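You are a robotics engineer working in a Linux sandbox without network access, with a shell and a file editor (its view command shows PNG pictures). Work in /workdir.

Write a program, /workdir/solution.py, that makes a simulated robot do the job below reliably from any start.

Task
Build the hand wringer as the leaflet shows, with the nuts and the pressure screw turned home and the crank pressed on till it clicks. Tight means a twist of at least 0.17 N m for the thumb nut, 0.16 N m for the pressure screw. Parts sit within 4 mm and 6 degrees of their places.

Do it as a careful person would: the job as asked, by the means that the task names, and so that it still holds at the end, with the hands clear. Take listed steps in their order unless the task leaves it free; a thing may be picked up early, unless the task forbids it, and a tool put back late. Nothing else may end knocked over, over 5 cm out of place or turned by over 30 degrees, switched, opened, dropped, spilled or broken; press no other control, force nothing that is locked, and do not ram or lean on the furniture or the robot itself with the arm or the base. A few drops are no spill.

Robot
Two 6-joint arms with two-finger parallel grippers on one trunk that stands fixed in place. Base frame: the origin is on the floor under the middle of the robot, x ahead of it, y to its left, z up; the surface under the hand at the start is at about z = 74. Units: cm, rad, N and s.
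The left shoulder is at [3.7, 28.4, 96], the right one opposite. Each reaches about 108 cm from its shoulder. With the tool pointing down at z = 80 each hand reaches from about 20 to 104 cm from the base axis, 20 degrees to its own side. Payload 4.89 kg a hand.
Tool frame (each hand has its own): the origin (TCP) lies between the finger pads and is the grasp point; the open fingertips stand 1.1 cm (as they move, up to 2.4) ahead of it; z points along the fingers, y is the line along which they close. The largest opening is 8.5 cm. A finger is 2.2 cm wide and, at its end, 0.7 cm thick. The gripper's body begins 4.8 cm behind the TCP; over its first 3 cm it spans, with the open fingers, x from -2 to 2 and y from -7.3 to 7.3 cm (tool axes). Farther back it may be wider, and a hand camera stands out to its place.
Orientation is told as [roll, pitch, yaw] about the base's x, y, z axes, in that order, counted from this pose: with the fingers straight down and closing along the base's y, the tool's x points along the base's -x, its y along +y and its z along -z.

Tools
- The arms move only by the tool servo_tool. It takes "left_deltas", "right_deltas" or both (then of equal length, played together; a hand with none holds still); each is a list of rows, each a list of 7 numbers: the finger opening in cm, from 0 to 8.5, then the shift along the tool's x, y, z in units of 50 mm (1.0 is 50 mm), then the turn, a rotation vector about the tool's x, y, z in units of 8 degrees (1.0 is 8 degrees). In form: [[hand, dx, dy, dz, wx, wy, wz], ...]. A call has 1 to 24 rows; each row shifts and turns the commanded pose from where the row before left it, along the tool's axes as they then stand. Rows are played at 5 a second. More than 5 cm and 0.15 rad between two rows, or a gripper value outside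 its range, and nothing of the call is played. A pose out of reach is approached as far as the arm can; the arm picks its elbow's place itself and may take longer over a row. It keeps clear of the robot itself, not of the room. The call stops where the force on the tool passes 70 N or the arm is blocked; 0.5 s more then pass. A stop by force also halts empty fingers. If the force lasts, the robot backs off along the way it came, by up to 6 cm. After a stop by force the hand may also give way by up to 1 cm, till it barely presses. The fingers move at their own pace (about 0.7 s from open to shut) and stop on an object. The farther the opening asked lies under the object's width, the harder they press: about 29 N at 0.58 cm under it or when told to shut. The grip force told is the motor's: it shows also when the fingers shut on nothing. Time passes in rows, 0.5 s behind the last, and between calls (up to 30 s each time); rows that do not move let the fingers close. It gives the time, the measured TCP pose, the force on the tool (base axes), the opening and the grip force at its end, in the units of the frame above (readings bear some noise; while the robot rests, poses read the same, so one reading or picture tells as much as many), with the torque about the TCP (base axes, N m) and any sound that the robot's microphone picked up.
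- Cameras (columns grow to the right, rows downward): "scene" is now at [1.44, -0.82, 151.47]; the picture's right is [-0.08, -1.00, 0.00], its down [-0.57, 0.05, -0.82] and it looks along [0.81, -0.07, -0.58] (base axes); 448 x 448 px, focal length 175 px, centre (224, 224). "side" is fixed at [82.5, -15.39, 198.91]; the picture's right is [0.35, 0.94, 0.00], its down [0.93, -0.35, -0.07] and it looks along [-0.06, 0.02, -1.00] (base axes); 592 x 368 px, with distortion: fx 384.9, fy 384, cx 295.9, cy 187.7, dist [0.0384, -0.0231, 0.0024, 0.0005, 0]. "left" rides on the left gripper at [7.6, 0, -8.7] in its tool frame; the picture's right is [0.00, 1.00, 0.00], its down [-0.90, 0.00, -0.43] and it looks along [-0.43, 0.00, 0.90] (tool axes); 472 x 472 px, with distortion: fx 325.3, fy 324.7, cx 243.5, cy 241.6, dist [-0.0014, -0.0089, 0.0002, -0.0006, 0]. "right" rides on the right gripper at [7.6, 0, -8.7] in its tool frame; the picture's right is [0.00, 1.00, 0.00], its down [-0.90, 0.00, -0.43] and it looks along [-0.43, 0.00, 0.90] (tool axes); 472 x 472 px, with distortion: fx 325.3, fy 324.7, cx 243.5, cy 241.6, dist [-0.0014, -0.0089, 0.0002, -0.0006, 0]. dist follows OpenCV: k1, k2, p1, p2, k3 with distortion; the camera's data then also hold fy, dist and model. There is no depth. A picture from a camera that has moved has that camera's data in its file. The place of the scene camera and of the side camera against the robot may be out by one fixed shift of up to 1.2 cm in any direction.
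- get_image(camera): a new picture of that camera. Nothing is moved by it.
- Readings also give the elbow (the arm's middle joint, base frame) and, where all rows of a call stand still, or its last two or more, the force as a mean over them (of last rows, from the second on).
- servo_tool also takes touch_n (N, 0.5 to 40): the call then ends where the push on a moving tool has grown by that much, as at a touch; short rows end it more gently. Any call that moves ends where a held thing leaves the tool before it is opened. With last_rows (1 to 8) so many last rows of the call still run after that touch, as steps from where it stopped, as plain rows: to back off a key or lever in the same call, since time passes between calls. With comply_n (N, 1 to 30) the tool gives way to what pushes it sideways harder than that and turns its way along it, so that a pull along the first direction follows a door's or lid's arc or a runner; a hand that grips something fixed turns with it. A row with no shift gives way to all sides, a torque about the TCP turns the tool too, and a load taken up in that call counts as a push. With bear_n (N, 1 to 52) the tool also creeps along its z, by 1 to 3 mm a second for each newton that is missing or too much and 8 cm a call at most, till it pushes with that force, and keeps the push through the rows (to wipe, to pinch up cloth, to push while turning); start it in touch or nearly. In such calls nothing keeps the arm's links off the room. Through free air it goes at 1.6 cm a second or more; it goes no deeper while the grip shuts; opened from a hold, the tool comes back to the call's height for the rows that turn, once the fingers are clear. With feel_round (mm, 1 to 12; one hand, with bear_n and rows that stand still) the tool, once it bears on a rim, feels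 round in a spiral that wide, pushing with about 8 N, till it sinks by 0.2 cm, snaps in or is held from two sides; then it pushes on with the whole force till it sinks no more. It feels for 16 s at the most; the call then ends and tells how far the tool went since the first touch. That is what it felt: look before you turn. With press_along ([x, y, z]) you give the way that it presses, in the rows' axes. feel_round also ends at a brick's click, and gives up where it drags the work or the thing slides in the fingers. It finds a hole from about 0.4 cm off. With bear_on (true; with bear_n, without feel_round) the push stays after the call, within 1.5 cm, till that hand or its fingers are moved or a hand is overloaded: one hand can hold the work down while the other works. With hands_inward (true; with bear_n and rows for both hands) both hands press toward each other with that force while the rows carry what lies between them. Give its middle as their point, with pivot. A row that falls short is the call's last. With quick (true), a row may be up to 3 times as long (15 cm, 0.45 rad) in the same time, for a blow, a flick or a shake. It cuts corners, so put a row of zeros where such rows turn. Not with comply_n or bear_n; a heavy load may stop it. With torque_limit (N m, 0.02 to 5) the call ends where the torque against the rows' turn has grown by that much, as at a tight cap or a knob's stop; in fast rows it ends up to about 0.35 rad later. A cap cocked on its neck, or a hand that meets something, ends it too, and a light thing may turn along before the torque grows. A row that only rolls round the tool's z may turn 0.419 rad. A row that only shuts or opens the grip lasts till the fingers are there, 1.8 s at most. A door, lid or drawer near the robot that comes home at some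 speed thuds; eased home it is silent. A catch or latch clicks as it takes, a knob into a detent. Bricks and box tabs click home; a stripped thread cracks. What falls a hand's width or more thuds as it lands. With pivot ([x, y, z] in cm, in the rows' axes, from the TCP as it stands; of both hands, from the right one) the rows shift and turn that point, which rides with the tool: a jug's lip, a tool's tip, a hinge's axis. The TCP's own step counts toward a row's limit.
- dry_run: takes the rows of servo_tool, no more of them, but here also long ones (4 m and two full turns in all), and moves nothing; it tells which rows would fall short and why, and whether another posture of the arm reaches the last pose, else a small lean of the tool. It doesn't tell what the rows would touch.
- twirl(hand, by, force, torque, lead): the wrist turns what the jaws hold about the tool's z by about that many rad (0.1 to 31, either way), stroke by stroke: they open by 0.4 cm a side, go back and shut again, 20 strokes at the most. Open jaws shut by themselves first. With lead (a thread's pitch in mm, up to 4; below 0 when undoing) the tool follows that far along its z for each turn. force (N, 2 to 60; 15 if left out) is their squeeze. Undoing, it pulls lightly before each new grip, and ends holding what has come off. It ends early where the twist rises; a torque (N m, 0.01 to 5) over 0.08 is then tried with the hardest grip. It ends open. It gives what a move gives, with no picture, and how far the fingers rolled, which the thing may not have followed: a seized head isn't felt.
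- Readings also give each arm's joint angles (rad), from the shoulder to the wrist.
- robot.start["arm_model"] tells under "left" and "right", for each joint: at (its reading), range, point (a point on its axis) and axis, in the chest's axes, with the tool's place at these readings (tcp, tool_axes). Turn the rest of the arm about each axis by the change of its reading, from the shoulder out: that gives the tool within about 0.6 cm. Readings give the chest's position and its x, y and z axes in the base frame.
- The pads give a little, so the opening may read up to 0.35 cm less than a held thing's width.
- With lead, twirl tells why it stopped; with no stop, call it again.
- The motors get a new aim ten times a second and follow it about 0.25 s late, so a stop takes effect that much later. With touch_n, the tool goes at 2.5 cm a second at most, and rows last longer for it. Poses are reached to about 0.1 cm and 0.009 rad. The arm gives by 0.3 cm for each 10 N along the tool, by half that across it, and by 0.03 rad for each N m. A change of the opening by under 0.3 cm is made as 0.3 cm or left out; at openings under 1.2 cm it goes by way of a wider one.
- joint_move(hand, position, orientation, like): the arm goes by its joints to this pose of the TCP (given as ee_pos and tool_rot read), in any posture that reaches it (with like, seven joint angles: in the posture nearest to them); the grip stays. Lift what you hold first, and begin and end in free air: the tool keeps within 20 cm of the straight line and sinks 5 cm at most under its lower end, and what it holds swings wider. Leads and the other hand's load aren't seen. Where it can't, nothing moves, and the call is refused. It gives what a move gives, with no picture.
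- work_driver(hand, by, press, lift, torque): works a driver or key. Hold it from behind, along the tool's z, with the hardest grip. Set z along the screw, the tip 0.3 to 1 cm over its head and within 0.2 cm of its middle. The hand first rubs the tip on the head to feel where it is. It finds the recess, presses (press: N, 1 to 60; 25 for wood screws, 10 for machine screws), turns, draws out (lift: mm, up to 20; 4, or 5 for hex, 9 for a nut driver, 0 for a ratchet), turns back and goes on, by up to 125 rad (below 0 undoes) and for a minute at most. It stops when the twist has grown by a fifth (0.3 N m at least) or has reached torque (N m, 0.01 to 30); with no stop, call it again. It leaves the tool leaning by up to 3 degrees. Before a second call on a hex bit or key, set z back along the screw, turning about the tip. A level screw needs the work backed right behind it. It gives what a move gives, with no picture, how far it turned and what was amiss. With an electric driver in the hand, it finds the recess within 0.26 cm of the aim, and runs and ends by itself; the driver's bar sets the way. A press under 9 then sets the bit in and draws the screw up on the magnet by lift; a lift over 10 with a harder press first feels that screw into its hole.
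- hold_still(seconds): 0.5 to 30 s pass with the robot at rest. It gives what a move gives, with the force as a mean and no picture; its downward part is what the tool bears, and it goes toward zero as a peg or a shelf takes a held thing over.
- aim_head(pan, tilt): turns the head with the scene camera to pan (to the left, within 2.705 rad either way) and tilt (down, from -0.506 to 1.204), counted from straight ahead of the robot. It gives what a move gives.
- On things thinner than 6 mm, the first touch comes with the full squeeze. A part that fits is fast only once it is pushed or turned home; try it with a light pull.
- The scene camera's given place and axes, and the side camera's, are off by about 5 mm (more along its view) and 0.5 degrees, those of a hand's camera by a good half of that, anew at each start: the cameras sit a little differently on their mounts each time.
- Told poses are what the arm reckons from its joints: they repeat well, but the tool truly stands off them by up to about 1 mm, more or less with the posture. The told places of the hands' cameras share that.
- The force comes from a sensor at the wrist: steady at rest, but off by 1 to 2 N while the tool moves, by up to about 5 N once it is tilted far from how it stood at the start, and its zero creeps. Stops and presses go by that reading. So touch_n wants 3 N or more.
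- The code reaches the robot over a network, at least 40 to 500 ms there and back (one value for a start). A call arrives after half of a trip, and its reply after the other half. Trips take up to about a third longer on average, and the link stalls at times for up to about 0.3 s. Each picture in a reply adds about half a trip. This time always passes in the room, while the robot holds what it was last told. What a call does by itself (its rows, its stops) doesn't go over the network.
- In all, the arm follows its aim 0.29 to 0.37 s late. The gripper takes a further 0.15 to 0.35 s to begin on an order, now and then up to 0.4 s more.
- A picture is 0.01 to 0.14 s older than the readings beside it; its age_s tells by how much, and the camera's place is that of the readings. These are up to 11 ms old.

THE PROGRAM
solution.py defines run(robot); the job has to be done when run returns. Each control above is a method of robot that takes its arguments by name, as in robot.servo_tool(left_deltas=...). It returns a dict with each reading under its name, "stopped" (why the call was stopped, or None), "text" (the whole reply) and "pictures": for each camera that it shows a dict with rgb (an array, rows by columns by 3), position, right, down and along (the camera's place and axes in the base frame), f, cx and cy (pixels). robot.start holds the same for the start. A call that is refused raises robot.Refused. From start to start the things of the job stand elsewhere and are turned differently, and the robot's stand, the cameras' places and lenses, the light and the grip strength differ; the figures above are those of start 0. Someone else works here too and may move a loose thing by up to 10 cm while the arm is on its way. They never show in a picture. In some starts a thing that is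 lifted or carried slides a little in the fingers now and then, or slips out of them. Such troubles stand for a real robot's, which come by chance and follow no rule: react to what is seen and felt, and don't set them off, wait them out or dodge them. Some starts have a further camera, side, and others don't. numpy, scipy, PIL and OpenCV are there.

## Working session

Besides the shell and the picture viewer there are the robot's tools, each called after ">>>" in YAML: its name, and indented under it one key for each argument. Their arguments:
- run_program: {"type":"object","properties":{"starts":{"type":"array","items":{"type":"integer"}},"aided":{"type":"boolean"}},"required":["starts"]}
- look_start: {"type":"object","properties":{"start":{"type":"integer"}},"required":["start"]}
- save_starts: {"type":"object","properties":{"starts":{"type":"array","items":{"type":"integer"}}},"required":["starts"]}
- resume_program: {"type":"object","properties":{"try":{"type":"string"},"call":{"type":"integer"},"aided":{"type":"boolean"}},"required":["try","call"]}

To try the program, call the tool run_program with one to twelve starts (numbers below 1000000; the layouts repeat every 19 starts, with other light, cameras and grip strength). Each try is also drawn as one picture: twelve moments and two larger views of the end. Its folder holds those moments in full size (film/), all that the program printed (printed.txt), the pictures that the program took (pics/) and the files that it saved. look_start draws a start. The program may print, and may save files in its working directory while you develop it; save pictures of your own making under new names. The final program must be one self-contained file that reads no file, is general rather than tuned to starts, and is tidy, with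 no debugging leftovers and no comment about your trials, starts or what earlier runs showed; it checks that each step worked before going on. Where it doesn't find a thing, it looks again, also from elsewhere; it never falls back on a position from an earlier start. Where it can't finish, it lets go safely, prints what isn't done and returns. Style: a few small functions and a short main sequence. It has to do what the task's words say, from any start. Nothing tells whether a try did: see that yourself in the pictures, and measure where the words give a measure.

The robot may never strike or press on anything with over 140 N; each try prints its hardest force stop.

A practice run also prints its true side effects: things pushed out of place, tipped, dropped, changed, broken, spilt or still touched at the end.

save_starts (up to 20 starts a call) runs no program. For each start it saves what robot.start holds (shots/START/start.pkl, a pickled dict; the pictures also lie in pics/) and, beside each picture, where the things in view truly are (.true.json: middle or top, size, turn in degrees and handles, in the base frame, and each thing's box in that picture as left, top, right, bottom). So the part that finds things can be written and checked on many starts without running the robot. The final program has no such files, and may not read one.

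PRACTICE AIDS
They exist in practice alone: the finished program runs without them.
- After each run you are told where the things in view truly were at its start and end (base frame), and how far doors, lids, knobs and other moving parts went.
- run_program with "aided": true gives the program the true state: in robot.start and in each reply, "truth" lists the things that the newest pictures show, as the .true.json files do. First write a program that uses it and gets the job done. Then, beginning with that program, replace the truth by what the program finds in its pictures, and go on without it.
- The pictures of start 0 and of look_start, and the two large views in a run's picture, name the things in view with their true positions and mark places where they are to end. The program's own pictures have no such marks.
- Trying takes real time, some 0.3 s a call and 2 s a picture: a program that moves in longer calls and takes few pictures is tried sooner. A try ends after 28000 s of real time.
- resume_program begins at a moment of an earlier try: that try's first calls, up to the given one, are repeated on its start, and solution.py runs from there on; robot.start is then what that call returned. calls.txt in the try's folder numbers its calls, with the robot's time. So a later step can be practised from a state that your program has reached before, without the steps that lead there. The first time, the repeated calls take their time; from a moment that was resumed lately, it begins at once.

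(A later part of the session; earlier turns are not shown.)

```bash
cd /workdir; cat src/e_search.py
```

```text
# ---------------------------------------------------------------- finding things on the table

CELL, BINS = 0.2, 8
SURE, LIKELY = 0.36, 0.27
SURVEY_ROUNDS = [((46, 68, 90), (60, 40, 20, 4, -4, -24, -44, -64)),
                 ((40, 57, 79, 96), (-74, -54, -34, -14, 12, 32, 52))]


def tint(rgb):
    """Brightness, redness and blueness, such that the light's colour and strength only add to them."""
    r, g, b = np.moveaxis(np.log(np.asarray(rgb, np.float32) + 12), -1, 0)
    return np.stack([g, r - g, b - g], -1)


def colours(view, uv):
    """The colours at these pixels, without the camera's colour cast."""
    return (cv2.remap(np.float32(view.rgb), np.float32(uv), None, cv2.INTER_LINEAR) + 12) * view.hand.gain - 12


def tints(view, points):
    return tint(colours(view, view.project(points)[None])[0])


def likeness(kind, shown, leeway):
    """How well the colours at some points of some views match a kind of thing (0 to 1)."""
    seen = sorted((tints(view, points).mean(0) for view, points in shown), key=lambda shade: shade[0])
    off = np.median(seen[:3] if kind in BRASS else seen, axis=0) - tint(kind.colour) if seen else np.inf
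    tolerance = leeway * np.array((1.0, 0.25, 0.55) if kind in BRASS else (0.5, 0.13, 0.3))
    return np.exp(-0.5 * np.sum(np.square(off / tolerance)))


def gleam(views, shape, T):
    """How well the ceiling's grey shows where a shiny thing near T would mirror it (up to 1), and the best pose."""
    steps, total = 0.15 * np.arange(-24, 25), np.zeros((21, 21))
    grid = (apply(T, shape.centre) + box(steps, steps, (0,))).reshape(49, 49, 3)
    for view in views:
        eye = apply(inv(T), view.pose[:3, 3])
        rays = unit(apply(inv(T), grid[10:-10, 10:-10].reshape(-1, 3)) - eye)
        lengths, normals = shape.hit(eye, rays)
        rise = (rays - 2 * np.sum(rays * normals, 1, keepdims=True) * normals) @ T[2, :3]
        grey = np.float32(np.clip(2 * rise + 0.2, 0, 1) * (lengths < np.inf)).reshape(29, 29)
        blueness = tint(colours(view, view.project(grid)))[..., 2]
        total += cv2.matchTemplate(blueness, cv2.GaussianBlur(grey, (0, 0), 0.8), cv2.TM_CCOEFF_NORMED) / len(views)
    return total.max(), shift(*0.15 * (np.array(np.unravel_index(total.argmax(), total.shape)) - 10)) @ T


def template(shape, rest, count=48):
    """Points and directions along those low and level edges of a resting shape that show from above."""
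    eye = apply(inv(rest), (3, 2, 400))
    seen = shape.facing(eye)
    seen = seen[~shape.hides(eye, shape.points[seen], 0.01) & (np.abs(shape.along[seen] @ rest[2, :3]) < 0.6)
                & (apply(rest, shape.points[seen])[:, 2] < 9)]
    points, along = apply(rest, shape.points[seen]), shape.along[seen] @ rest[:3, :3].T
    chosen, distance = [], 1e3 + points[:, 2]
    while len(chosen) < min(count, len(seen)):
        chosen.append(distance.argmax())
        distance = np.minimum(distance, np.linalg.norm((points - points[chosen[-1]])[:, :2], axis=1))
    return points[chosen], np.arctan2(along[chosen, 1], along[chosen, 0])


def odd_rests(kind):
    """The ways in which a thing may lie after a fall: flat or leaning, on the table or on something low."""
    yield from kind.usual_rests
    for rest in kind.rests:
        reaches = np.abs(apply(rest, kind.shape.corners)[:, :2]).max(0)
        tilts = [[tilt for tilt in np.arange(-4, 5) * 0.7 / reach if abs(tilt) < 0.65] for reach in reaches]
        for pitch, roll, height in itertools.product(*tilts, (0, BASE_TOP)):
            yield raised(kind.shape.resting(turn_of(spin(Y, pitch) @ spin(X, roll) @ rest)), height)


def same_place(kind, A, B, within=2.5):
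    return np.linalg.norm(apply(A, kind.shape.centre) - apply(B, kind.shape.centre)) < within


def room_for(bench, kind, T):
    """The clearance between a thing at this pose and all known things but those that it may be laid out in."""
    return clearance([(kind.shape, T)], bench.obstacles(*bench.loose(CRADLE, *[STAND] * (kind is SCREW))))


def gap_under(bench, kind, T):
    """How far a thing at this pose is from anything that could bear it."""
    bearers = bench.obstacles(*bench.loose(LEAFLET))
    return min(clearance([(kind.shape, T)], bearers), apply(T, kind.shape.corners)[:, 2].min() - bench.table)


def can_lie(bench, kind, T):
    return room_for(bench, kind, T) > -min(0.5, 0.25 * kind.shape.radius) and gap_under(bench, kind, T) < 0.5


def laid_flat(bench, kind, T):
    """The pose nearest to T in which the thing lies flat, on the table if it is about that low."""
    up = T[:3, :3] @ max((rest[2, :3] for rest in kind.rests), key=lambda up: up @ T[2, :3])
    flat = kind.shape.resting(turn_of(pose(turn=Rotation.align_vectors([Z], [up])[0].as_rotvec()) @ T))
    x, y, z = apply(T, kind.shape.centre) - apply(flat, kind.shape.centre)
    return shift(x, y, z if z > bench.table + 0.6 else bench.table) @ flat


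def fit_lying(views, shape, T, others, flat):
    """Fits a shape near a pose: either as it lies there, or a little free in all ways."""
    if flat:
        axes, spread = shift(*apply(T, shape.centre)), [0.2, 0.2, 0.04, 0.002, 0.002, 0.25 / shape.radius]
    else:
        size = shape.high - shape.low
        axes, spread = T @ shift(*shape.centre), [0.2] * 3 + [0.6 / np.delete(size, k).max() for k in range(3)]
    return Fit([(view, shape) for view in views], T, axes, spread, others, tries=1)


def clear_edges(picture):
    """For each direction, how clear an edge of that direction runs through each pixel (0 to 1)."""
    gx, gy = (cv2.Scharr(picture, -1, *d) / 32 for d in ((1, 0), (0, 1)))
    xx, xy, yy = (np.einsum("ijc,ijc->ij", a, b) for a, b in ((gx, gx), (gx, gy), (gy, gy)))
    angles = np.arange(BINS, dtype=np.float32)[:, None, None] * PI / BINS
    across = np.sqrt(np.abs(xx * np.sin(angles) ** 2 - xy * np.sin(2 * angles) + yy * np.cos(angles) ** 2))
    clearness = np.maximum(across - np.roll(across, BINS // 2, axis=0) - 2, 0)
    return clearness / (clearness + 8)


class Chart:
    """What some views show of a patch of the table, redrawn as seen from straight above."""

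    def __init__(self, bench, views, outline):
        self.bench, self.views, self.low, self.layers = bench, views, outline.min(0), {}
        self.size = 8 * np.ceil((outline.max(0) - self.low) / CELL / 8).astype(int)
        patch = cv2.fillConvexPoly(np.zeros(self.size[::-1], np.uint8), np.int32((outline - self.low) / CELL), 1)
        self.inside = cv2.erode(patch, np.ones((7, 7)), borderValue=0)
        self.hiding = bench.obstacles(*bench.loose(STAND, CRADLE, *PARTS))
        nodes = np.stack(np.meshgrid(*map(np.arange, self.size // 8)), -1)
        self.nodes = np.insert(self.low + CELL * (3.5 + 8 * nodes), 2, bench.table, axis=2)

    def redrawn(self, height):
        """For each view: the cells that it covers, its picture of the plane at that height, and where that holds."""
        nodes = self.nodes + height * Z
        for view in self.views:
            free = np.uint8(view.clear(nodes.reshape(-1, 3), self.hiding).reshape(nodes.shape[:2]))
            x, y, w, h = cv2.boundingRect(free)
            if w > 2 and h > 2:
                uv = cv2.resize(view.project(nodes[y:y + h, x:x + w]).astype(np.float32), None, fx=8, fy=8)
                valid = cv2.resize(np.float32(free[y:y + h, x:x + w]), None, fx=8, fy=8) > 0.6
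                valid[:5] = valid[-5:] = valid[:, :5] = valid[:, -5:] = False
                yield np.s_[..., 8 * y:8 * (y + h), 8 * x:8 * (x + w)], colours(view, uv), valid

    def layer(self, height):
        """For each direction and cell: how clearly the views agree on an edge at that height."""
        if height not in self.layers:
            total, count = np.zeros((BINS, *self.size[::-1]), np.float32), np.full(self.size[::-1], 0.3, np.float32)
            for cells, picture, valid in self.redrawn(height):
                total[cells] += valid * clear_edges(picture)
                count[cells] += valid
            self.layers[height] = np.uint8(255 * total / count * self.inside)
        return self.layers[height]

    def scan(self, shape, rest, count, swing=PI):
        """The likeliest poses of a resting shape, turned by up to `swing`, with the share of its edges that show."""
        points, directions = template(shape, rest)
        layers = [self.layer(round(2 * height) / 2) for height in points[:, 2]]
        (width, height), best, best_yaw = self.size, np.zeros(self.size[::-1], np.uint16), np.zeros(self.size[::-1])
        for yaw in np.arange(-swing, swing, 0.4 / np.linalg.norm(points[:, :2], axis=1).max()):
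            total, cells = np.zeros_like(best), np.round(apply(spin(Z, yaw), points)[:, :2] / CELL).astype(int)
            margins = np.hstack([np.clip(sign * cells, 0, self.size) for sign in (1, -1)]).tolist()
            bins = np.round((directions + yaw) * BINS / PI).astype(int) % BINS
            for layer, k, (left, up, right, down) in zip(layers, bins, margins):
                total[down:height - up, right:width - left] += layer[k, up:height - down, left:width - right]
            best_yaw[total > best] = yaw
            best = np.maximum(best, total)
        for _ in range(count):
            _, score, _, cell = cv2.minMaxLoc(best)
            cv2.circle(best, cell, int(2.0 / CELL), 0, -1)
            place = *(self.low + CELL * np.array(cell)), self.bench.table
            yield score / 255 / len(points), pose(place, best_yaw[cell[::-1]] * Z) @ rest

    def showing(self, kind, T):
        """The nearest few views that show a thing at this pose, each with the points inside it that are in sight."""
        inner = apply(T, kind.shape.inner)
        shown = [(view, inner[view.clear(inner, self.hiding)]) for view in self.views]
        return sorted(((view, points) for view, points in shown if len(points) > 0.4 * len(inner)),
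                      key=lambda s: np.linalg.norm(s[0].pose[:3, 3] - inner.mean(0)) / len(s[1]))[:5]

    def examine(self, kind, T, flat=True):
        """How well a thing of this kind explains what the views show near this pose, and its exact pose."""
        shown = self.showing(kind, T)
        match = likeness(kind, shown, 1 if flat else 2)
        if match < 0.3:
            return 0.0, T
        views = [view for view, _ in shown]
        fit = fit_lying(views, kind.shape, T, self.hiding, flat)
        if kind.shape.shiny and not flat:
            shine, P = gleam(views, kind.shape, fit.pose)
            return fit.score * match + max(0, shine - 0.55) * (room_for(self.bench, kind, P) > -0.8), fit.pose
        return fit.score * match, fit.pose

    def guesses(self, kind, hints):
        """The likeliest poses of a thing that may lie in any way, the best first."""
        scanned = [found for rest in odd_rests(kind) for found in self.scan(kind.shape, rest, 8)]
        likely = []
        for _, T in sorted(scanned, key=lambda found: -found[0]):
            if len(likely) < 100 and sum(same_place(kind, T, P) for P in likely) < 8 and can_lie(self.bench, kind, T):
                likely.append(T)
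        examined = sorted((self.examine(kind, T, False) for T in hints + likely), key=lambda found: -found[0])
        note("guesses", kind.name, [(round(m, 2), fmt(T)) for k, (m, T) in enumerate(examined[:30]) if not any(same_place(kind, T, P) for _, P in examined[:k])])  # dev
        return [T for merit, T in examined if merit > 0.2 and can_lie(self.bench, kind, T)]

    def long_end(self, T):
        """The drive roller's pose, turned so that its long shaft is at the end where the views show more steel."""
        def steel(P):
            tip = apply(P, box(np.linspace(13.7, 15.2, 8), (-0.15, 0.15), (0,)))
            shown = [(view, tip[view.clear(tip, self.hiding)]) for view in self.views]
            seen = [tints(view, points) for view, points in shown if len(points)]
            return np.median(np.vstack(seen) @ (0, -1, 1)) if seen else -1
        note("steel", [round(float(steel(T @ turn)), 2) for turn in HALF_TURNS])  # dev
        return max((T @ turn for turn in HALF_TURNS), key=steel)

    def find(self, kinds):
        """Adds those things of these kinds that are still missing on the bench and lie as they are laid out."""
        found = [(*self.examine(kind, T), kind) for kind in kinds if self.bench.missing(kind)
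                 for rest in kind.usual_rests for _, T in self.scan(kind.shape, rest, 14)]
        for merit, T, kind in sorted(found, key=lambda f: -f[0]):
            if merit > 0.25 and self.bench.missing(kind) and room_for(self.bench, kind, T) > -0.35:
                self.add(kind, T)
                note("   merit", round(merit, 2))  # dev

    def add(self, kind, T):
        self.bench.things.append(Thing(kind, self.long_end(T) if kind is DRIVE_ROLLER else T))
        note("found", kind.name, fmt(T))  # dev


def rectangle(low, high):
    return np.float32([low, (high[0], low[1]), high, (low[0], high[1])])


def find_table(bench, views):
    """Finds the rim of the table, and sets the cameras' gains so that its top has the colour WOOD."""
    score, T = next(Chart(bench, views, rectangle((20, -110), (145, 110))).scan(TABLE_TOP, np.eye(4), 1, 0.2))
    note("table", round(score, 2), fmt(T))  # dev
    bench.rim = np.float32(apply(T, np.insert(rectangle(TABLE_TOP.low[:2], TABLE_TOP.high[:2]), 2, 0, axis=1))[:, :2])
    top = apply(T, box(np.arange(-34, 35), np.arange(-64, 65), (0,)))
    for hand in bench.hands:
        hand.gain = 1.0
        seen = np.vstack([colours(view, view.project(top[view.clear(top)])[None])[0]
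                          for view in views if view.hand is hand and view.clear(top).any()] + [WOOD])
        wood = np.median(seen, axis=0)
        for width in 0.2, 0.1, 0.1:
            wood = np.median(seen[np.linalg.norm((tint(seen) - tint(wood)) * (0.2, 1.5, 1), axis=1) < width], axis=0)
        hand.gain = np.float32((np.array(WOOD) + 12) / (wood + 12))


def overviews(bench, xs, ys):
    """Pictures from straight above a grid of places, taken in a zigzag."""
    places = [np.array([x, y, bench.table]) for k, y in enumerate(ys) for x in xs[::(-1) ** k]]
    return [bench.look_from(place + 44 * Z, place) for place in places]


def close_views(bench, place):
    """Two slanting pictures of a place, from sides that are well apart and not hidden."""
    views, eyes = [], [place + apply(turn, (-13, 0, 22)) for turn in turns(Z, 8)]
    for wish in place + (-9, 10, 22), place + (-9, -10, 22):
        def awkward(eye):
            hidden = any(shape.hides(apply(inv(T), eye), apply(inv(T), [place + Z]))[0]
                         for shape, T in bench.obstacles())
            return np.linalg.norm(eye - wish) + 30 * hidden
        for eye in sorted(eyes, key=awkward):
            eyes = [other for other in eyes if other is not eye]
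            with contextlib.suppress(Trouble):
                views.append(bench.look_from(eye, place))
                break
    return views


def survey(bench):
    """Finds the table and all things on it. A second round looks from other places for what is missing."""
    views = []
    for xs, ys in SURVEY_ROUNDS:
        views += overviews(bench, xs, ys)
        find_table(bench, views)
        for kinds in [FRAME, LEAFLET], [STAND, *PARTS]:
            Chart(bench, views, bench.rim).find(kinds)
        if not any(map(bench.missing, [FRAME, *PARTS])):
            break
    if bench.missing(FRAME):
        raise Trouble("the frame is nowhere to be seen")
    bench.frame, rollers = bench.loose(FRAME)[0], bench.loose(DRIVE_ROLLER, TOP_ROLLER)
    if len(rollers) == 2 and bench.missing(CRADLE):
        middle = (rollers[0].pose + rollers[1].pose)[:2, 3] / 2
        bench.things.append(Thing(CRADLE, pose((*middle, bench.table), yaw_of(rollers[0].pose) * Z)))


def find_front(bench):
    """Turns the frame's axes so that its lettered side is the front."""
    for T in sorted((bench.frame.pose @ turn for turn in HALF_TURNS), key=lambda T: apply(T, -Y)[0]):
        try:
            view = bench.look_from(apply(T, (0, -24, 26)), apply(T, (0, -7, 1)))
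        except Trouble:
            continue
        T = Fit([(view, FRAME.shape)], T, T, [0.2, 0.2, 0.1, 0.002, 0.002, 0.005], bench.obstacles(bench.frame)).pose
        edge = apply(T, box(np.arange(-11, 11, 0.1), (-7,), (0.8, 0.95, 1.1)))
        light, free = tints(view, edge)[:, :2].sum(1), view.clear(edge, bench.obstacles(bench.frame))
        middle = np.abs(apply(inv(T), edge)[:, 0]) < 5
        if free[middle].mean() > 0.5 and free[~middle].any():
            contrast = np.percentile(light[free & middle], 85) - np.median(light[free & ~middle])
            note("lettering", round(contrast, 2))  # dev
            if (contrast > 0.3) != (T[:3, 1] @ bench.frame.pose[:3, 1] > 0):
                bench.frame.pose = bench.frame.pose @ spin(Z, PI)
            return
    raise Trouble("the frame's lettering can't be seen")


def open_side_up(views, T):
    """Whether what looks like an upright drip pan is one: then a shaded band runs round inside its bright rim."""
    def light(inset):
        x, y, z = PAN.shape.high - (inset, inset, 0)
        band = np.vstack([box(np.linspace(-7, 7, 29), (-y, y), (z,)), box((-x, x), np.linspace(-1.5, 1.5, 13), (z,))])
        return np.concatenate([tints(view, apply(T, band))[:, 0] for view in views]).mean()
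    note("hollow", round(float(light(0.17) - light(0.55)), 2))  # dev
    return light(0.17) - light(0.55) > 0.04


def rolled_over(bench, kind, views, T):
    """How well a shiny round thing on its side explains the views near a pose, and its pose then."""
    place = apply(T, kind.shape.centre)[:2]
    poses = [shift(*place, bench.table + height) @ turn @ kind.rests[1]
             for height in (0, BASE_TOP) for turn in turns(Z, 24)]
    found = sorted((gleam(views, kind.shape, P) for P in poses), key=lambda found: -found[0])
    return next(((shine, P) for shine, P in found if can_lie(bench, kind, P)), (0.0, T))


def inspect(bench, chart, kind, guesses):
    """Looks at the guessed poses from close by. Gives how well the thing fits there, any way round, and its pose."""
    centre, others = kind.shape.centre, bench.obstacles()
    views = close_views(bench, apply(guesses[0], centre))
    starts = [T @ pose(centre, PI * axis) @ shift(*-centre) for T in guesses for axis in (0 * X, X, Y, Z)]
    if kind.shape.radius < 3.5:
        place = shift(*apply(guesses[0], centre)[:2], bench.table)
        starts += [place @ turn @ rest for rest in kind.rests for turn in turns(Z, 16)]
    free = [fit_lying(views, kind.shape, T, others, False) for T in starts]
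    flat = [fit_lying(views, kind.shape, laid_flat(bench, kind, fit.pose), others, True) for fit in free]
    fits = sorted(free + flat, key=lambda fit: -fit.evidence * (fit.score - (0.15 if fit in flat else 0.21)))
    if kind is PAN and views and abs(fits[0].pose[2, 2]) > 0.5:
        way_up = 1 if open_side_up(views, next(fit.pose for fit in fits if fit.pose[2, 2] > 0)) else -1
        fits = [fit for fit in fits if way_up * fit.pose[2, 2] > 0]
    fit = fits[0]
    T, inner = fit.pose, apply(fit.pose, kind.shape.inner)
    shown = [(view, inner[view.clear(inner, others)]) for view in views if view.clear(inner, others).any()]
    note("close look", fit in flat, round(fit.score, 2), round(fit.evidence), fmt(fit.pose), 'like', round(float(likeness(kind, shown, 1)), 2), can_lie(bench, kind, T), [(round(float(f.score), 2), round(f.evidence), f.pose[2, :3].round(1).tolist()) for fs in (free, flat) for k, f in enumerate(fs) if all(g.pose[2, :3] @ f.pose[2, :3] < .8 or g.score <= f.score for g in fs) and f.score > .25][:8])  # dev
    [show("hunt", view, [(kind.shape, fit.pose)], others=others) for view in views]  # dev
    if kind.shape.shiny:
        views += [view for view, _ in chart.showing(kind, T)]
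        shine, P = rolled_over(bench, kind, views, T)
        note("gleam", round(shine, 2), fmt(P), round(gleam(views, kind.shape, T)[0], 2))  # dev
        if shine > max(0.7, gleam(views, kind.shape, T)[0]):
            return shine - 0.45, P
    return fit.score * (fit.evidence > 15 and likeness(kind, shown, 1) > 0.4 and can_lie(bench, kind, T)), T


def hunt(bench, chart, kind, hints):
    """Looks in a chart for a thing that may have fallen, and checks the likeliest places. Gives the doubtful finds."""
    guesses, doubtful = chart.guesses(kind, hints), []
    for _ in range(3):
        if guesses and bench.missing(kind):
            here = [T for T in guesses if same_place(kind, T, guesses[0])]
            guesses = [T for T in guesses if not same_place(kind, T, guesses[0])]
            score, T = inspect(bench, chart, kind, here[:8])
            score -= 0.1 * sum(lost.kind is kind and same_place(kind, lost.pose, T, 0.8) for lost in bench.lost)
            if score > SURE:
                chart.add(kind, T)
            elif score > LIKELY:
                doubtful.append((score, T))
    return doubtful


def check_known(bench, chart, middle):
    """Makes sure that the parts round the middle of a chart still lie where they did, or else looks for them."""
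    unclear = [thing for thing in bench.loose(*PARTS) if np.abs(thing.pose[:2, 3] - middle).max() < 17
               and len(chart.showing(thing.kind, thing.pose)) > 1
               and chart.examine(thing.kind, thing.pose, False)[0] < 0.25]
    note("search", middle.round(), "unclear:", [thing.kind.name for thing in unclear])  # dev
    for thing in unclear:
        others = bench.obstacles(thing)
        fit = fit_lying(close_views(bench, thing.pose[:3, 3]), thing.shape, thing.pose, others, True)
        note("still there?", thing.kind.name, round(fit.score, 2), fit.step.round(2))  # dev
        if fit.score < LIKELY:
            bench.things.remove(thing)
            hunt(bench, chart, thing.kind, [thing.pose])


def search(bench, kind, near, hints=()):
    """Looks for a missing part patch by patch, from a place on. A doubtful find counts if there is no better one."""
    low, high, doubtful = bench.rim.min(0) + 18, bench.rim.max(0) - 18, []
    grid = itertools.product(np.linspace(low[0], high[0], 2), np.linspace(low[1], high[1], 4))
    for middle in [near, *sorted(map(np.array, grid), key=lambda place: np.linalg.norm(place - near))]:
        x, y = middle = np.clip(middle, low - 8, high + 8)
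        views = overviews(bench, np.clip((x - 11, x + 11), 40, 96), (y + 11, y - 11))
        chart = Chart(bench, views, cv2.intersectConvexConvex(rectangle(middle - 25, middle + 25), bench.rim)[1][:, 0])
        check_known(bench, chart, middle)
        doubtful += hunt(bench, chart, kind, list(hints))
        if not bench.missing(kind):
            return
    if not doubtful:
        raise Trouble(f"a {kind.name} is nowhere to be seen")
    bench.things.append(Thing(kind, max(doubtful, key=lambda found: found[0])[1]))


def look_again(bench, lost):
    """Finds a thing that isn't where it was. It may just have fallen straight down."""
    bench.things.remove(lost)
    bench.lost.append(lost)
    drops = (raised(lost.pose, -depth) for depth in np.arange(0, 50, 0.25))
    landed = next((T for T in drops if gap_under(bench, lost.kind, T) < 0), lost.pose)
    search(bench, lost.kind, lost.pose[:2, 3], [landed])


def measure_frame(bench, views, T):
    """How well the frame fits each of two views near this pose, and the pose midway between the two fits."""
    built = [(thing.shape, T @ thing.seat) for thing in bench.things if thing.seat is not None]
    a, b = (Fit([(view, FRAME.shape)], T, T, [0.5, 0.5, 0.03, 0.001, 0.001, 0.025], built, 5) for view in views)
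    return (a.score + b.score) / 2 - max(0, gap(a.pose, b.pose)[0] - 0.5), between(a.pose, b.pose, 0.5)


def find_frame(bench):
    """Measures the frame's pose afresh from above, also if it has been moved."""
    last = bench.frame.pose
    views = [bench.look_from(apply(last, (x, 0, 44)) - 10 * X, apply(last, (x, 0, 0))) for x in (-9, 9)]
    score, T = measure_frame(bench, views, last)
    if score < 0.35:
        chart = Chart(bench, views, rectangle(last[:2, 3] - 28, last[:2, 3] + 28))
        chart.hiding = []
        guesses = [min((P @ turn for turn in HALF_TURNS), key=lambda Q: gap(Q, last)[1])
                   for _, P in chart.scan(FRAME.shape, np.eye(4), 6)]
        score, T = max((measure_frame(bench, views, P) for P in [last, *guesses]), key=lambda found: found[0])
    note("frame", round(score, 2), fmt(T))  # dev
    if score < 0.2:
        raise Trouble("the frame can't be made out")
    bench.frame.pose = T
```

```bash
cd /workdir; cat src/f_handling.py
```

```text
# ---------------------------------------------------------------- planning how to carry a part

LEANS = (0, 0.2, -0.2, 0.4, -0.4, 0.6, -0.6, 0.8, -0.8, 1.0, -1.0, 1.17, -1.17)
SKEWS = (0, 0.2, -0.2, 0.4, -0.4, 0.6, -0.6)


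def span(width, skew):
    """The opening at which the pads meet a thing of this width that lies askew between them."""
    return (width + 2.0 * np.abs(np.sin(skew))) / np.cos(skew)


class Grip:
    """One way to take a part that lies at T: `tool` is the pose of the tool in the part's axes.

    The tool leans about the line along which it closes. That line may be turned by `skew` from the pinch's, and kept
    `level` where the pinch's line slants.
    """

    def __init__(self, hand, T, pinch, flip, lean, skew=0.0, level=False):
        point, axis, self.width = pinch
        point, across = apply(T, point), apply(spin(Z, skew), flip * T[:3, :3] @ axis)
        tips = max(point[2] - 0.8 - level * abs(across[2]) * self.width / 2, hand.bench.table + 0.12)
        across = unit(across * (1, 1, not level))
        tool = shift(*point[:2], tips + 0.8 * np.cos(lean) + 1.1 * abs(np.sin(lean)))
        tool[:3, :3] = np.array([unit(np.cross(across, Z)), across, unit(Z - across[2] * across)]).T
        self.hand, self.pinch, self.lean, self.skew = hand, pinch, lean, skew
        self.tool = inv(T) @ tool @ spin(Y, lean) @ DOWN @ shift(z=0.8 - fingertip(self.width))
        self.wide = min(8.5, span(self.width, skew) + 1.4)

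    def keep_off_table(self, T):
        """Draws the grip up as far as the fingertips need for laying the part down at this pose."""
        put = T @ self.tool
        lowest = apply(put, box((-1.1, 1.1), (0,), (fingertip(self.width),)))[:, 2].min()
        self.tool = inv(T) @ raised(put, np.clip(self.hand.bench.table + 0.12 - lowest, 0, 0.8))

    def sweep(self):
        """The shapes and poses, in the part's axes, that the hand passes through as it takes the part."""
        stages = (self.wide, 3), (self.wide, 0), (self.width, 0)
        return [(hand_shape(round(opening, 1)), self.tool @ shift(z=-back)) for opening, back in stages]

    def suits(self, thing, T, others, need):
        """Whether the hand has room to take the thing so at this pose, and meets it with the pads alone."""
        way = [raised(T @ self.tool, height) for height in (0, 2, 5)]
        nearly_shut = hand_shape(round(self.width + 0.25, 1))
        return (self.hand.can_pass(way, self.wide, others + [(thing.shape, T)], need)
                and (self.skew or clearance([(nearly_shut, self.tool)], [(thing.shape, np.eye(4))]) > -0.03))


def grips(bench, kind, T, skew=0.0):
    """The grips with which an arm can reach a part at this pose, each with its awkwardness."""
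    for hand, pinch, flip, lean, level in itertools.product(bench.hands, kind.pinches, (1, -1), LEANS, (False, True)):
        slant = abs(T[2, :3] @ pinch[1])
        if 0.08 * level <= slant < 0.6:
            grip, best = Grip(hand, T, pinch, flip, lean, skew, level), kind.pinches[0]
            cost = max(abs(lean), 2 * abs(lean) - 0.8) + 3 * slant + level
            cost += 0.1 * np.linalg.norm(pinch[0] - best[0]) + 1.5 * (pinch[2] != best[2])
            cost += strain(hand, T @ grip.tool) + strain(hand, raised(T @ grip.tool, 5))
            if cost < np.inf:
                yield cost, grip


class Aim:
    """Where a part is to go: the poses that will do, the way in (a shift back from them), and the tool's most tilt."""

    def __init__(self, goals, entry, tilt=1.2, offset=np.inf):
        self.goals, self.entry, self.tilt, self.offset = goals, entry, tilt, offset


def plan_carry(bench, thing, start, aim, skew=0.0):
    """The handiest grip that takes the thing up at the start and in to one of the goals, and that goal; or None."""
    options, others = [], bench.obstacles(thing)
    for cost, grip in grips(bench, thing.kind, start, skew):
        grip.keep_off_table(aim.goals[0])
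        for goal in aim.goals if abs(grip.pinch[0][0]) < aim.offset else ():
            put = goal @ grip.tool
            tilt = np.arccos(np.clip(-put[2, 2], -1, 1))
            if tilt < aim.tilt:
                awkward = max(tilt, 2 * tilt - 0.8) + 2.5 * np.arccos(min(1, goal[2, 2])) + 0.02 * gap(start, goal)[0]
                awkward += strain(grip.hand, put) + strain(grip.hand, shift(*aim.entry) @ put)
                options.append((cost + awkward, grip, goal))
    options = sorted((o for o in options if o[0] < np.inf), key=lambda o: o[0])
    takes = functools.cache(lambda grip, need: grip.suits(thing, start, others, need))
    for need in 0.3, 0.05:
        for _, grip, goal in options:
            way = [shift(*share * aim.entry) @ goal @ grip.tool for share in np.linspace(0, 1, 5)]
            if takes(grip, need) and grip.hand.can_pass(way, grip.width + 0.6, others, need):
                return grip, goal
    return None


def free_places(bench, thing, rest, near, avoid=(), tight=False):
    """Poses in which the thing can lie near a given spot: in a few ever roomier spots, or in many tight ones."""
    low = bench.rim.min(0) - 20
    free = cv2.fillConvexPoly(np.zeros((200, 200), np.uint8), np.int32(bench.rim - low), 1)
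    for shape, T in [*bench.obstacles(thing), *avoid]:
        outline = cv2.convexHull(np.int32(np.round(apply(T, shape.corners)[:, :2] - low)))
        cv2.polylines(cv2.fillConvexPoly(free, outline, 0), [outline], True, 0, 8 if shape.high[2] > 15 else 1)
    room, spots = cv2.distanceTransform(free, cv2.DIST_L2, 5), []
    footprints = [(turn, np.int32(np.round(apply(turn @ rest, thing.shape.probes)[:, :2]))) for turn in turns(Z, 8)]
    margin, needs = (1.5, [3] * 14) if tight else (3, range(4, 16, 2))
    for cell in sorted(np.argwhere(room > needs[0])[:, ::-1], key=lambda cell: np.linalg.norm(cell + low - near)):
        spot = shift(*(cell + low), bench.table)
        if (len(spots) < len(needs) and room[cell[1], cell[0]] > needs[len(spots)]
                and all(np.linalg.norm(cell - other) > 8 for other in spots)
                and min(Posture(hand.side, spot @ DOWN).stretch for hand in bench.hands) < 76):
            fitting = [turn for turn, cells in footprints if room[tuple((cells + cell).T[::-1])].min() > margin]
            spots += [cell] * bool(fitting)
            yield from (spot @ turn @ rest for turn in fitting)


def plan_stopover(bench, thing, aim, near, avoid, tight):
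    """The first of the fewest carries by way of free places after which the thing can go to its aim, if any."""
    groups, aims = [list(free_places(bench, thing, rest, near, avoid, tight)) for rest in thing.kind.rests
                    if thing.kind is not SCREW or abs(rest[2, 2]) < 0.5], [aim]
    for _ in range(3):
        handy = [[place for place in places if not aim or any(plan_carry(bench, thing, place, goal) for goal in aims)]
                 for places in groups]
        aims = [Aim(places, 4 * Z) for places in handy if places]
        for skew, goal in itertools.product(SKEWS, aims):
            carry = plan_carry(bench, thing, thing.pose, goal, skew)
            if carry:
                return carry
        groups = [[P for P in places if not any(P is Q for Q in good)] for places, good in zip(groups, handy)]
    return None


def apart(pair, T, others):
    """Whether two hands have room for their grips on a thing at this pose, also a little drawn back."""
    arms = [Posture(grip.hand.side, T @ grip.tool).joints for grip in pair]
    return np.linalg.norm(arms[0][:, None] - arms[1], axis=2).min() > 18 and all(
        grip.hand.can_pass([T @ grip.tool @ shift(z=-back) for back in (0, 7)], grip.wide, others, 3) for grip in pair)


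def plan_handover(bench, thing, near):
    """Two hands' grips that set a long part upright, its pose as it changes hands, and its new place; or None."""
    others, upright = bench.obstacles(thing), thing.kind.rests[0]
    places = [P for tight in (False, True) for P in list(free_places(bench, thing, upright, near, tight=tight))[:8]]
    meetings = [pose((x, y, bench.table + 22), turn) for x, y in ((56, 0), (56, 20), (56, -20))
                for turn in Rotation.random(150, random_state=0).as_rotvec()]

    @functools.cache
    def strains(grip):
        return np.array([strain(grip.hand, T @ grip.tool) + 0.5 * (T[2, :3] @ grip.tool[:3, 2]) for T in meetings])

    def suitable(T):
        return [(cost, grip) for cost, grip in grips(bench, thing.kind, T)
                if abs(grip.pinch[0][0]) < 3.5 and abs(grip.lean) < 0.7 and grip.suits(thing, T, others, 0.05)]

    firsts = suitable(thing.pose)
    for place in places if firsts else ():
        pairs = [(a + b, first, second) for (a, first), (b, second) in itertools.product(firsts, suitable(place))
                 if first.hand is not second.hand]
        for _, *pair in sorted(pairs, key=lambda pair: pair[0]):
            if clearance(*(grip.sweep() for grip in pair)) > 0.4:
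                total = sum(map(strains, pair))
                for k in np.argsort(total)[:20]:
                    T = meetings[k]
                    if total[k] < 1 and apart(pair, T, others) and clearance([(thing.shape, T)], others) > 2.5:
                        return *pair, T, place
    return None


# ---------------------------------------------------------------- picking up and putting down

ON_TABLE = np.array([0.3, 0.3, 0.03, 0.002, 0.002, 0.06])
IN_THE_AIR = 0.25, 0.25, 0.25, 0.02, 0.02, 0.06
STEADY = 0.12, 0.12, 0.08, 0.002, 0.002, 0.015
FIRMLY_HELD = 0.07, 0.04, 0.07, 0.01, 0.012, 0.015
LOOSELY_HELD = 0.35, 0.06, 0.35, 0.02, 0.12, 0.04


def sight(bench, thing, views, spread):
    """Fits a thing that should be near its last known pose."""
    T = bench.place_of(thing)
    spread = np.array(spread) * np.r_[[1] * 5, min(1, 4 / thing.shape.radius)]
    fit = Fit([(view, thing.shape) for view in views], T, shift(*T[:3, 3]), spread, bench.obstacles(thing))
    note("sight", thing.kind.name, fit.step.round(3), round(fit.score, 2), round(fit.evidence), fmt(fit.pose), 'ends', round(fit.end_score, 2), round(getattr(fit, 'end_length', 0)))  # dev
    show(thing.kind.name, views[-1], [(thing.shape, fit.pose)], others=bench.obstacles(thing))  # dev
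    return fit


def sight_frame(bench, *views):
    """The frame's pose as these views have it."""
    fit = sight(bench, bench.frame, views, STEADY)
    if fit.evidence > 40 and fit.score < 0.2:
        raise Trouble("the frame isn't where it was", bench.frame)
    bench.frame.pose = between(bench.frame.pose, fit.pose, 0.5)
    return fit.pose


def sight_held(hand, view):
    """Finds how the held thing now sits between the fingers, which it may have slid in. Tells whether it could."""
    thing, pads = hand.held, view.tool @ shift(z=fingertip(view.opening) - 0.8)
    firm, loose = (Fit([(view, thing.shape)], view.tool @ hand.hold, pads, s) for s in (FIRMLY_HELD, LOOSELY_HELD))
    fit = loose if loose.score > firm.score + 0.08 else firm
    note("held", thing.kind.name, *[(f.step.round(2).tolist(), round(f.score, 2)) for f in (firm, loose)], "SLID" * (fit is loose))  # dev
    show("held", view, [(thing.shape, fit.pose)])  # dev
    if fit.score > 0.15:
        thing.pose, hand.hold = fit.pose, inv(view.tool) @ fit.pose
    return fit.score > 0.15


def short_of(hand, goal, way):
    return (goal[:3, 3] - hand.pose[:3, 3]) @ way


def approach(hand, goal, thing, way=-Z):
    """Brings the open fingers to a thing along a direction, feeling for anything in their way."""
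    before = shift(*-2 * way) @ goal
    stopped = hand.play(line(hand.aim, before, 0.5) + line(before, goal, 0.5), touch_n=6)
    if stopped and short_of(hand, goal, way) > 0.3:
        hand.move(shift(*-4 * way) @ hand.aim)
        for either in hand.bench.hands:
            either.missed.append(goal)
        raise Trouble(f"the fingers touched something on the way to the {thing.kind.name}", thing)


def close_on(hand, take, grip, thing, way=-Z):
    """Brings the open fingers round a thing and shuts them on it."""
    approach(hand, take, thing, way)
    hand.gripped = hand.grip(grip.width - 1.0)
    if not max(0.25, grip.width - 0.6) < hand.gripped < span(grip.width, grip.skew) + 0.3:
        hand.grip(min(8.5, max(grip.wide, hand.gripped + 0.7)))
        hand.move(shift(*-5 * way) @ hand.aim)
        raise Trouble(f"the fingers missed the {thing.kind.name}", thing)


def spot(bench, hand, thing, spread):
    """Measures where a loose thing lies, with the hand that is about to take it."""
    views = [hand.look()]
    fit = sight(bench, thing, views, spread)
    seen, T = fit.score > 0.21 and fit.end_score > 0.17, fit.pose
    if thing.shape.shiny and abs(T[2, 2]) < 0.2:
        shine, P = gleam(views, thing.shape, thing.pose)
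        note("gleam", round(shine, 2), fmt(P))  # dev
        seen, T = (True, P) if shine > 0.7 else (seen, T)
    if not seen:
        raise Trouble(f"the {thing.kind.name} isn't where it was", thing)
    thing.pose = T


def pick(bench, thing, grip):
    """Takes a loose thing up, after one look at the whole of it and a last one from just above it."""
    hand = grip.hand
    hand.travel(hand.within_reach(raised(thing.pose @ grip.tool, 6 + 0.5 * thing.shape.radius)), grip.wide)
    spot(bench, hand, thing, ON_TABLE)
    approach(hand, raised(thing.pose @ grip.tool, 3), thing)
    spot(bench, hand, thing, ON_TABLE / 2)
    close_on(hand, thing.pose @ grip.tool, grip, thing)
    skews, point = np.linspace(0, grip.skew, 9), apply(thing.pose, grip.pinch[0])
    turned = grip.skew - skews[np.argmin(np.abs(span(grip.width, skews) - 0.15 - hand.gripped))]
    hand.held, hand.hold = thing, inv(hand.pose) @ pose(point, turned * Z) @ shift(*-point) @ thing.pose
    hand.move(raised(hand.aim, 4), 1.0)


def let_go(hand, away, seat=None):
    """Opens the fingers a little and draws them away by a shift."""
    thing, hand.held = hand.held, None
    thing.seat = seat
    hand.grip(hand.reading("opening") + 0.8)
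    hand.move(shift(*away) @ hand.aim, 1.5, touch_n=10)


def put_down(bench, hand, place):
    """Sets the held thing down on the table."""
    thing = hand.held
    hand.travel(raised(place @ inv(hand.hold), 4))
    sight_held(hand, hand.look())
    target = place @ inv(hand.hold)
    hand.move(raised(target, 1.5), 0.6, touch_n=5) or hand.move(raised(target, -0.3), 0.2, touch_n=4)
    if short_of(hand, target, -Z) > 0.8:
        hand.move(raised(hand.aim, 4))
        raise Trouble(f"something is in the way of putting the {thing.kind.name} down")
    let_go(hand, 5 * Z)
    thing.pose = place


def hand_over(bench, thing, first, second, meeting, place):
    """Takes a part up with one hand, passes it to the other and sets it down."""
    giver, taker = first.hand, second.hand
    note("handover", thing.kind.name, giver.name, first.pinch, first.lean, second.pinch, second.lean, fmt(meeting))  # dev
    pick(bench, thing, first)
    giver.travel(meeting @ inv(giver.hold))
    sight_held(giver, giver.look())
    taker.travel(thing.pose @ second.tool @ shift(z=-6), second.wide, alone=False)
    spot(bench, taker, thing, IN_THE_AIR)
    close_on(taker, thing.pose @ second.tool, second, thing, taker.aim[:3, 2])
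    taker.held, taker.hold = thing, inv(taker.pose) @ thing.pose
    let_go(giver, -7 * giver.aim[:3, 2])
    put_down(bench, taker, place)


def move_aside(bench, thing, aim, near, avoid=()):
    """Sets a part down at a better place. Tells whether a hand could get at it."""
    carry = plan_stopover(bench, thing, aim, near, avoid, False) or plan_stopover(bench, thing, aim, near, avoid, True)
    if carry:
        note("stopover", thing.kind.name, carry[0].hand.name, (carry[0].lean, carry[0].skew), fmt(thing.pose), "->", fmt(carry[1]))  # dev
        pick(bench, thing, carry[0])
        put_down(bench, carry[0].hand, carry[1])
    return bool(carry)


def rearrange(bench, thing, aim):
    """Helps a part on that no grip takes to its aim: turns it over, moves it, or moves a part that hems it in."""
    here = apply(thing.pose, thing.shape.centre)[:2]
    near = 55, 0.7 * aim.goals[0][1, 3] + 0.3 * here[1]
    plan = thing.kind in (PAN, SPRING, BRIDGE) and thing.pose[2, 2] < 0.5 and plan_handover(bench, thing, near)
    if plan:
        hand_over(bench, thing, *plan)
    elif not move_aside(bench, thing, aim, near):
        gaps = {other: clearance([(other.shape, other.pose)], [(thing.shape, thing.pose)], 7)
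                for other in bench.loose(*PARTS)}
        room = [(Shape([box(*zip(thing.shape.low - 5, thing.shape.high + 5))], step=5), thing.pose)]
        if not any(move_aside(bench, other, None, other.pose[:2, 3], room)
                   for other in sorted(gaps, key=gaps.get) if other is not thing and gaps[other] < 7):
            raise Trouble(f"no hand can get at the {thing.kind.name}", thing)


def fetch(bench, kind, aim):
    """Picks up a part with a grip that can take it to its aim, if need be after setting it down on the way."""
    for _ in range(5):
        if not bench.loose(kind):
            search(bench, kind, bench.frame.pose[:2, 3])
        things = sorted(bench.loose(kind), key=lambda thing: gap(thing.pose, aim.goals[0])[0])
        for thing in things:
            carry = plan_carry(bench, thing, thing.pose, aim)
            if carry:
                note("carry", kind.name, carry[0].hand.name, carry[0].lean, carry[0].pinch[0], fmt(carry[1] @ carry[0].tool))  # dev
                pick(bench, thing, carry[0])
                return carry[0].hand, carry[1]
        rearrange(bench, things[0], aim)
    raise Trouble(f"no grip takes the {kind.name} to its place")


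def press(hand, goal, way, limit, done):
    """Pushes toward the goal, step by step, till `done` or the force passes the limit. Gives the distance left."""
    idle, left, force = hand.reading("wrist_force"), short_of(hand, goal, way), 0.0
    for _ in range(45):
        before, step = left, np.clip(min(left, (limit - force) / 25), 0.25, 1.0)
        stopped = hand.play([shift(*way * step * share) @ hand.aim for share in (0.5, 1)])
        left, force = short_of(hand, goal, way), (idle - hand.reading("wrist_force")) @ way
        note("   press", round(left, 2), (hand.reading("wrist_force") - idle).round(1))  # dev
        if (stopped and "held" not in stopped) or force > limit or left < -0.6 or done(left, before - left, force):
            break
    return left


def bottomed(left, headway, force):
    return left < 0.3 and headway < 0.1 and force > 6


def empty_hand(bench, hand):
    """Puts what the hand holds down on a free spot: as it is held, or else as it hangs from a tool that points down."""
    thing, tool = hand.held, inv(hand.hold)
    rests = [thing.shape.resting(turn_of(laid_flat(bench, thing.kind, T @ hand.hold)))
             for T in (hand.pose, pointing_down(hand.pose))]
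    for rest, tight in itertools.product((rest for rest in rests if (rest @ tool)[2, 2] < -0.35), (False, True)):
        places = free_places(bench, thing, rest, thing.pose[:2, 3] - (15, 0), tight=tight)
        for place in sorted((P for P in places if strain(hand, P @ tool) < 3), key=lambda P: gap(P, rest)[1])[:6]:
            with contextlib.suppress(Trouble):
                if hand.held:
                    return put_down(bench, hand, place)
    raise Trouble(f"the {thing.kind.name} couldn't be put down", None if hand.held else thing)


def recover(bench, trouble):
    """After a trouble: frees the hands and brings what is known up to date."""
    for hand in bench.hands:
        hand.aim = hand.pose
        if hand.held:
            empty_hand(bench, hand)
    if trouble.thing in bench.loose(*PARTS):
        look_again(bench, trouble.thing)
    elif bench.frame:
        find_frame(bench)


def insist(bench, step, *arguments):
    """Does a step; after any trouble it tidies up and tries again, a few times."""
    trouble = None
    for hand in bench.hands:
        hand.missed = []
    for _ in range(10):
        try:
            if trouble:
                recover(bench, trouble)
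            return step(bench, *arguments)
        except Trouble as new:
            trouble = new
        except Exception as error:
            trouble = Trouble(repr(error))
            note(__import__("traceback").format_exc())  # dev
        print(f"Trouble: {trouble}.")
        note("TROUBLE", trouble, bench.reply["time_s"])  # dev
    raise trouble
```

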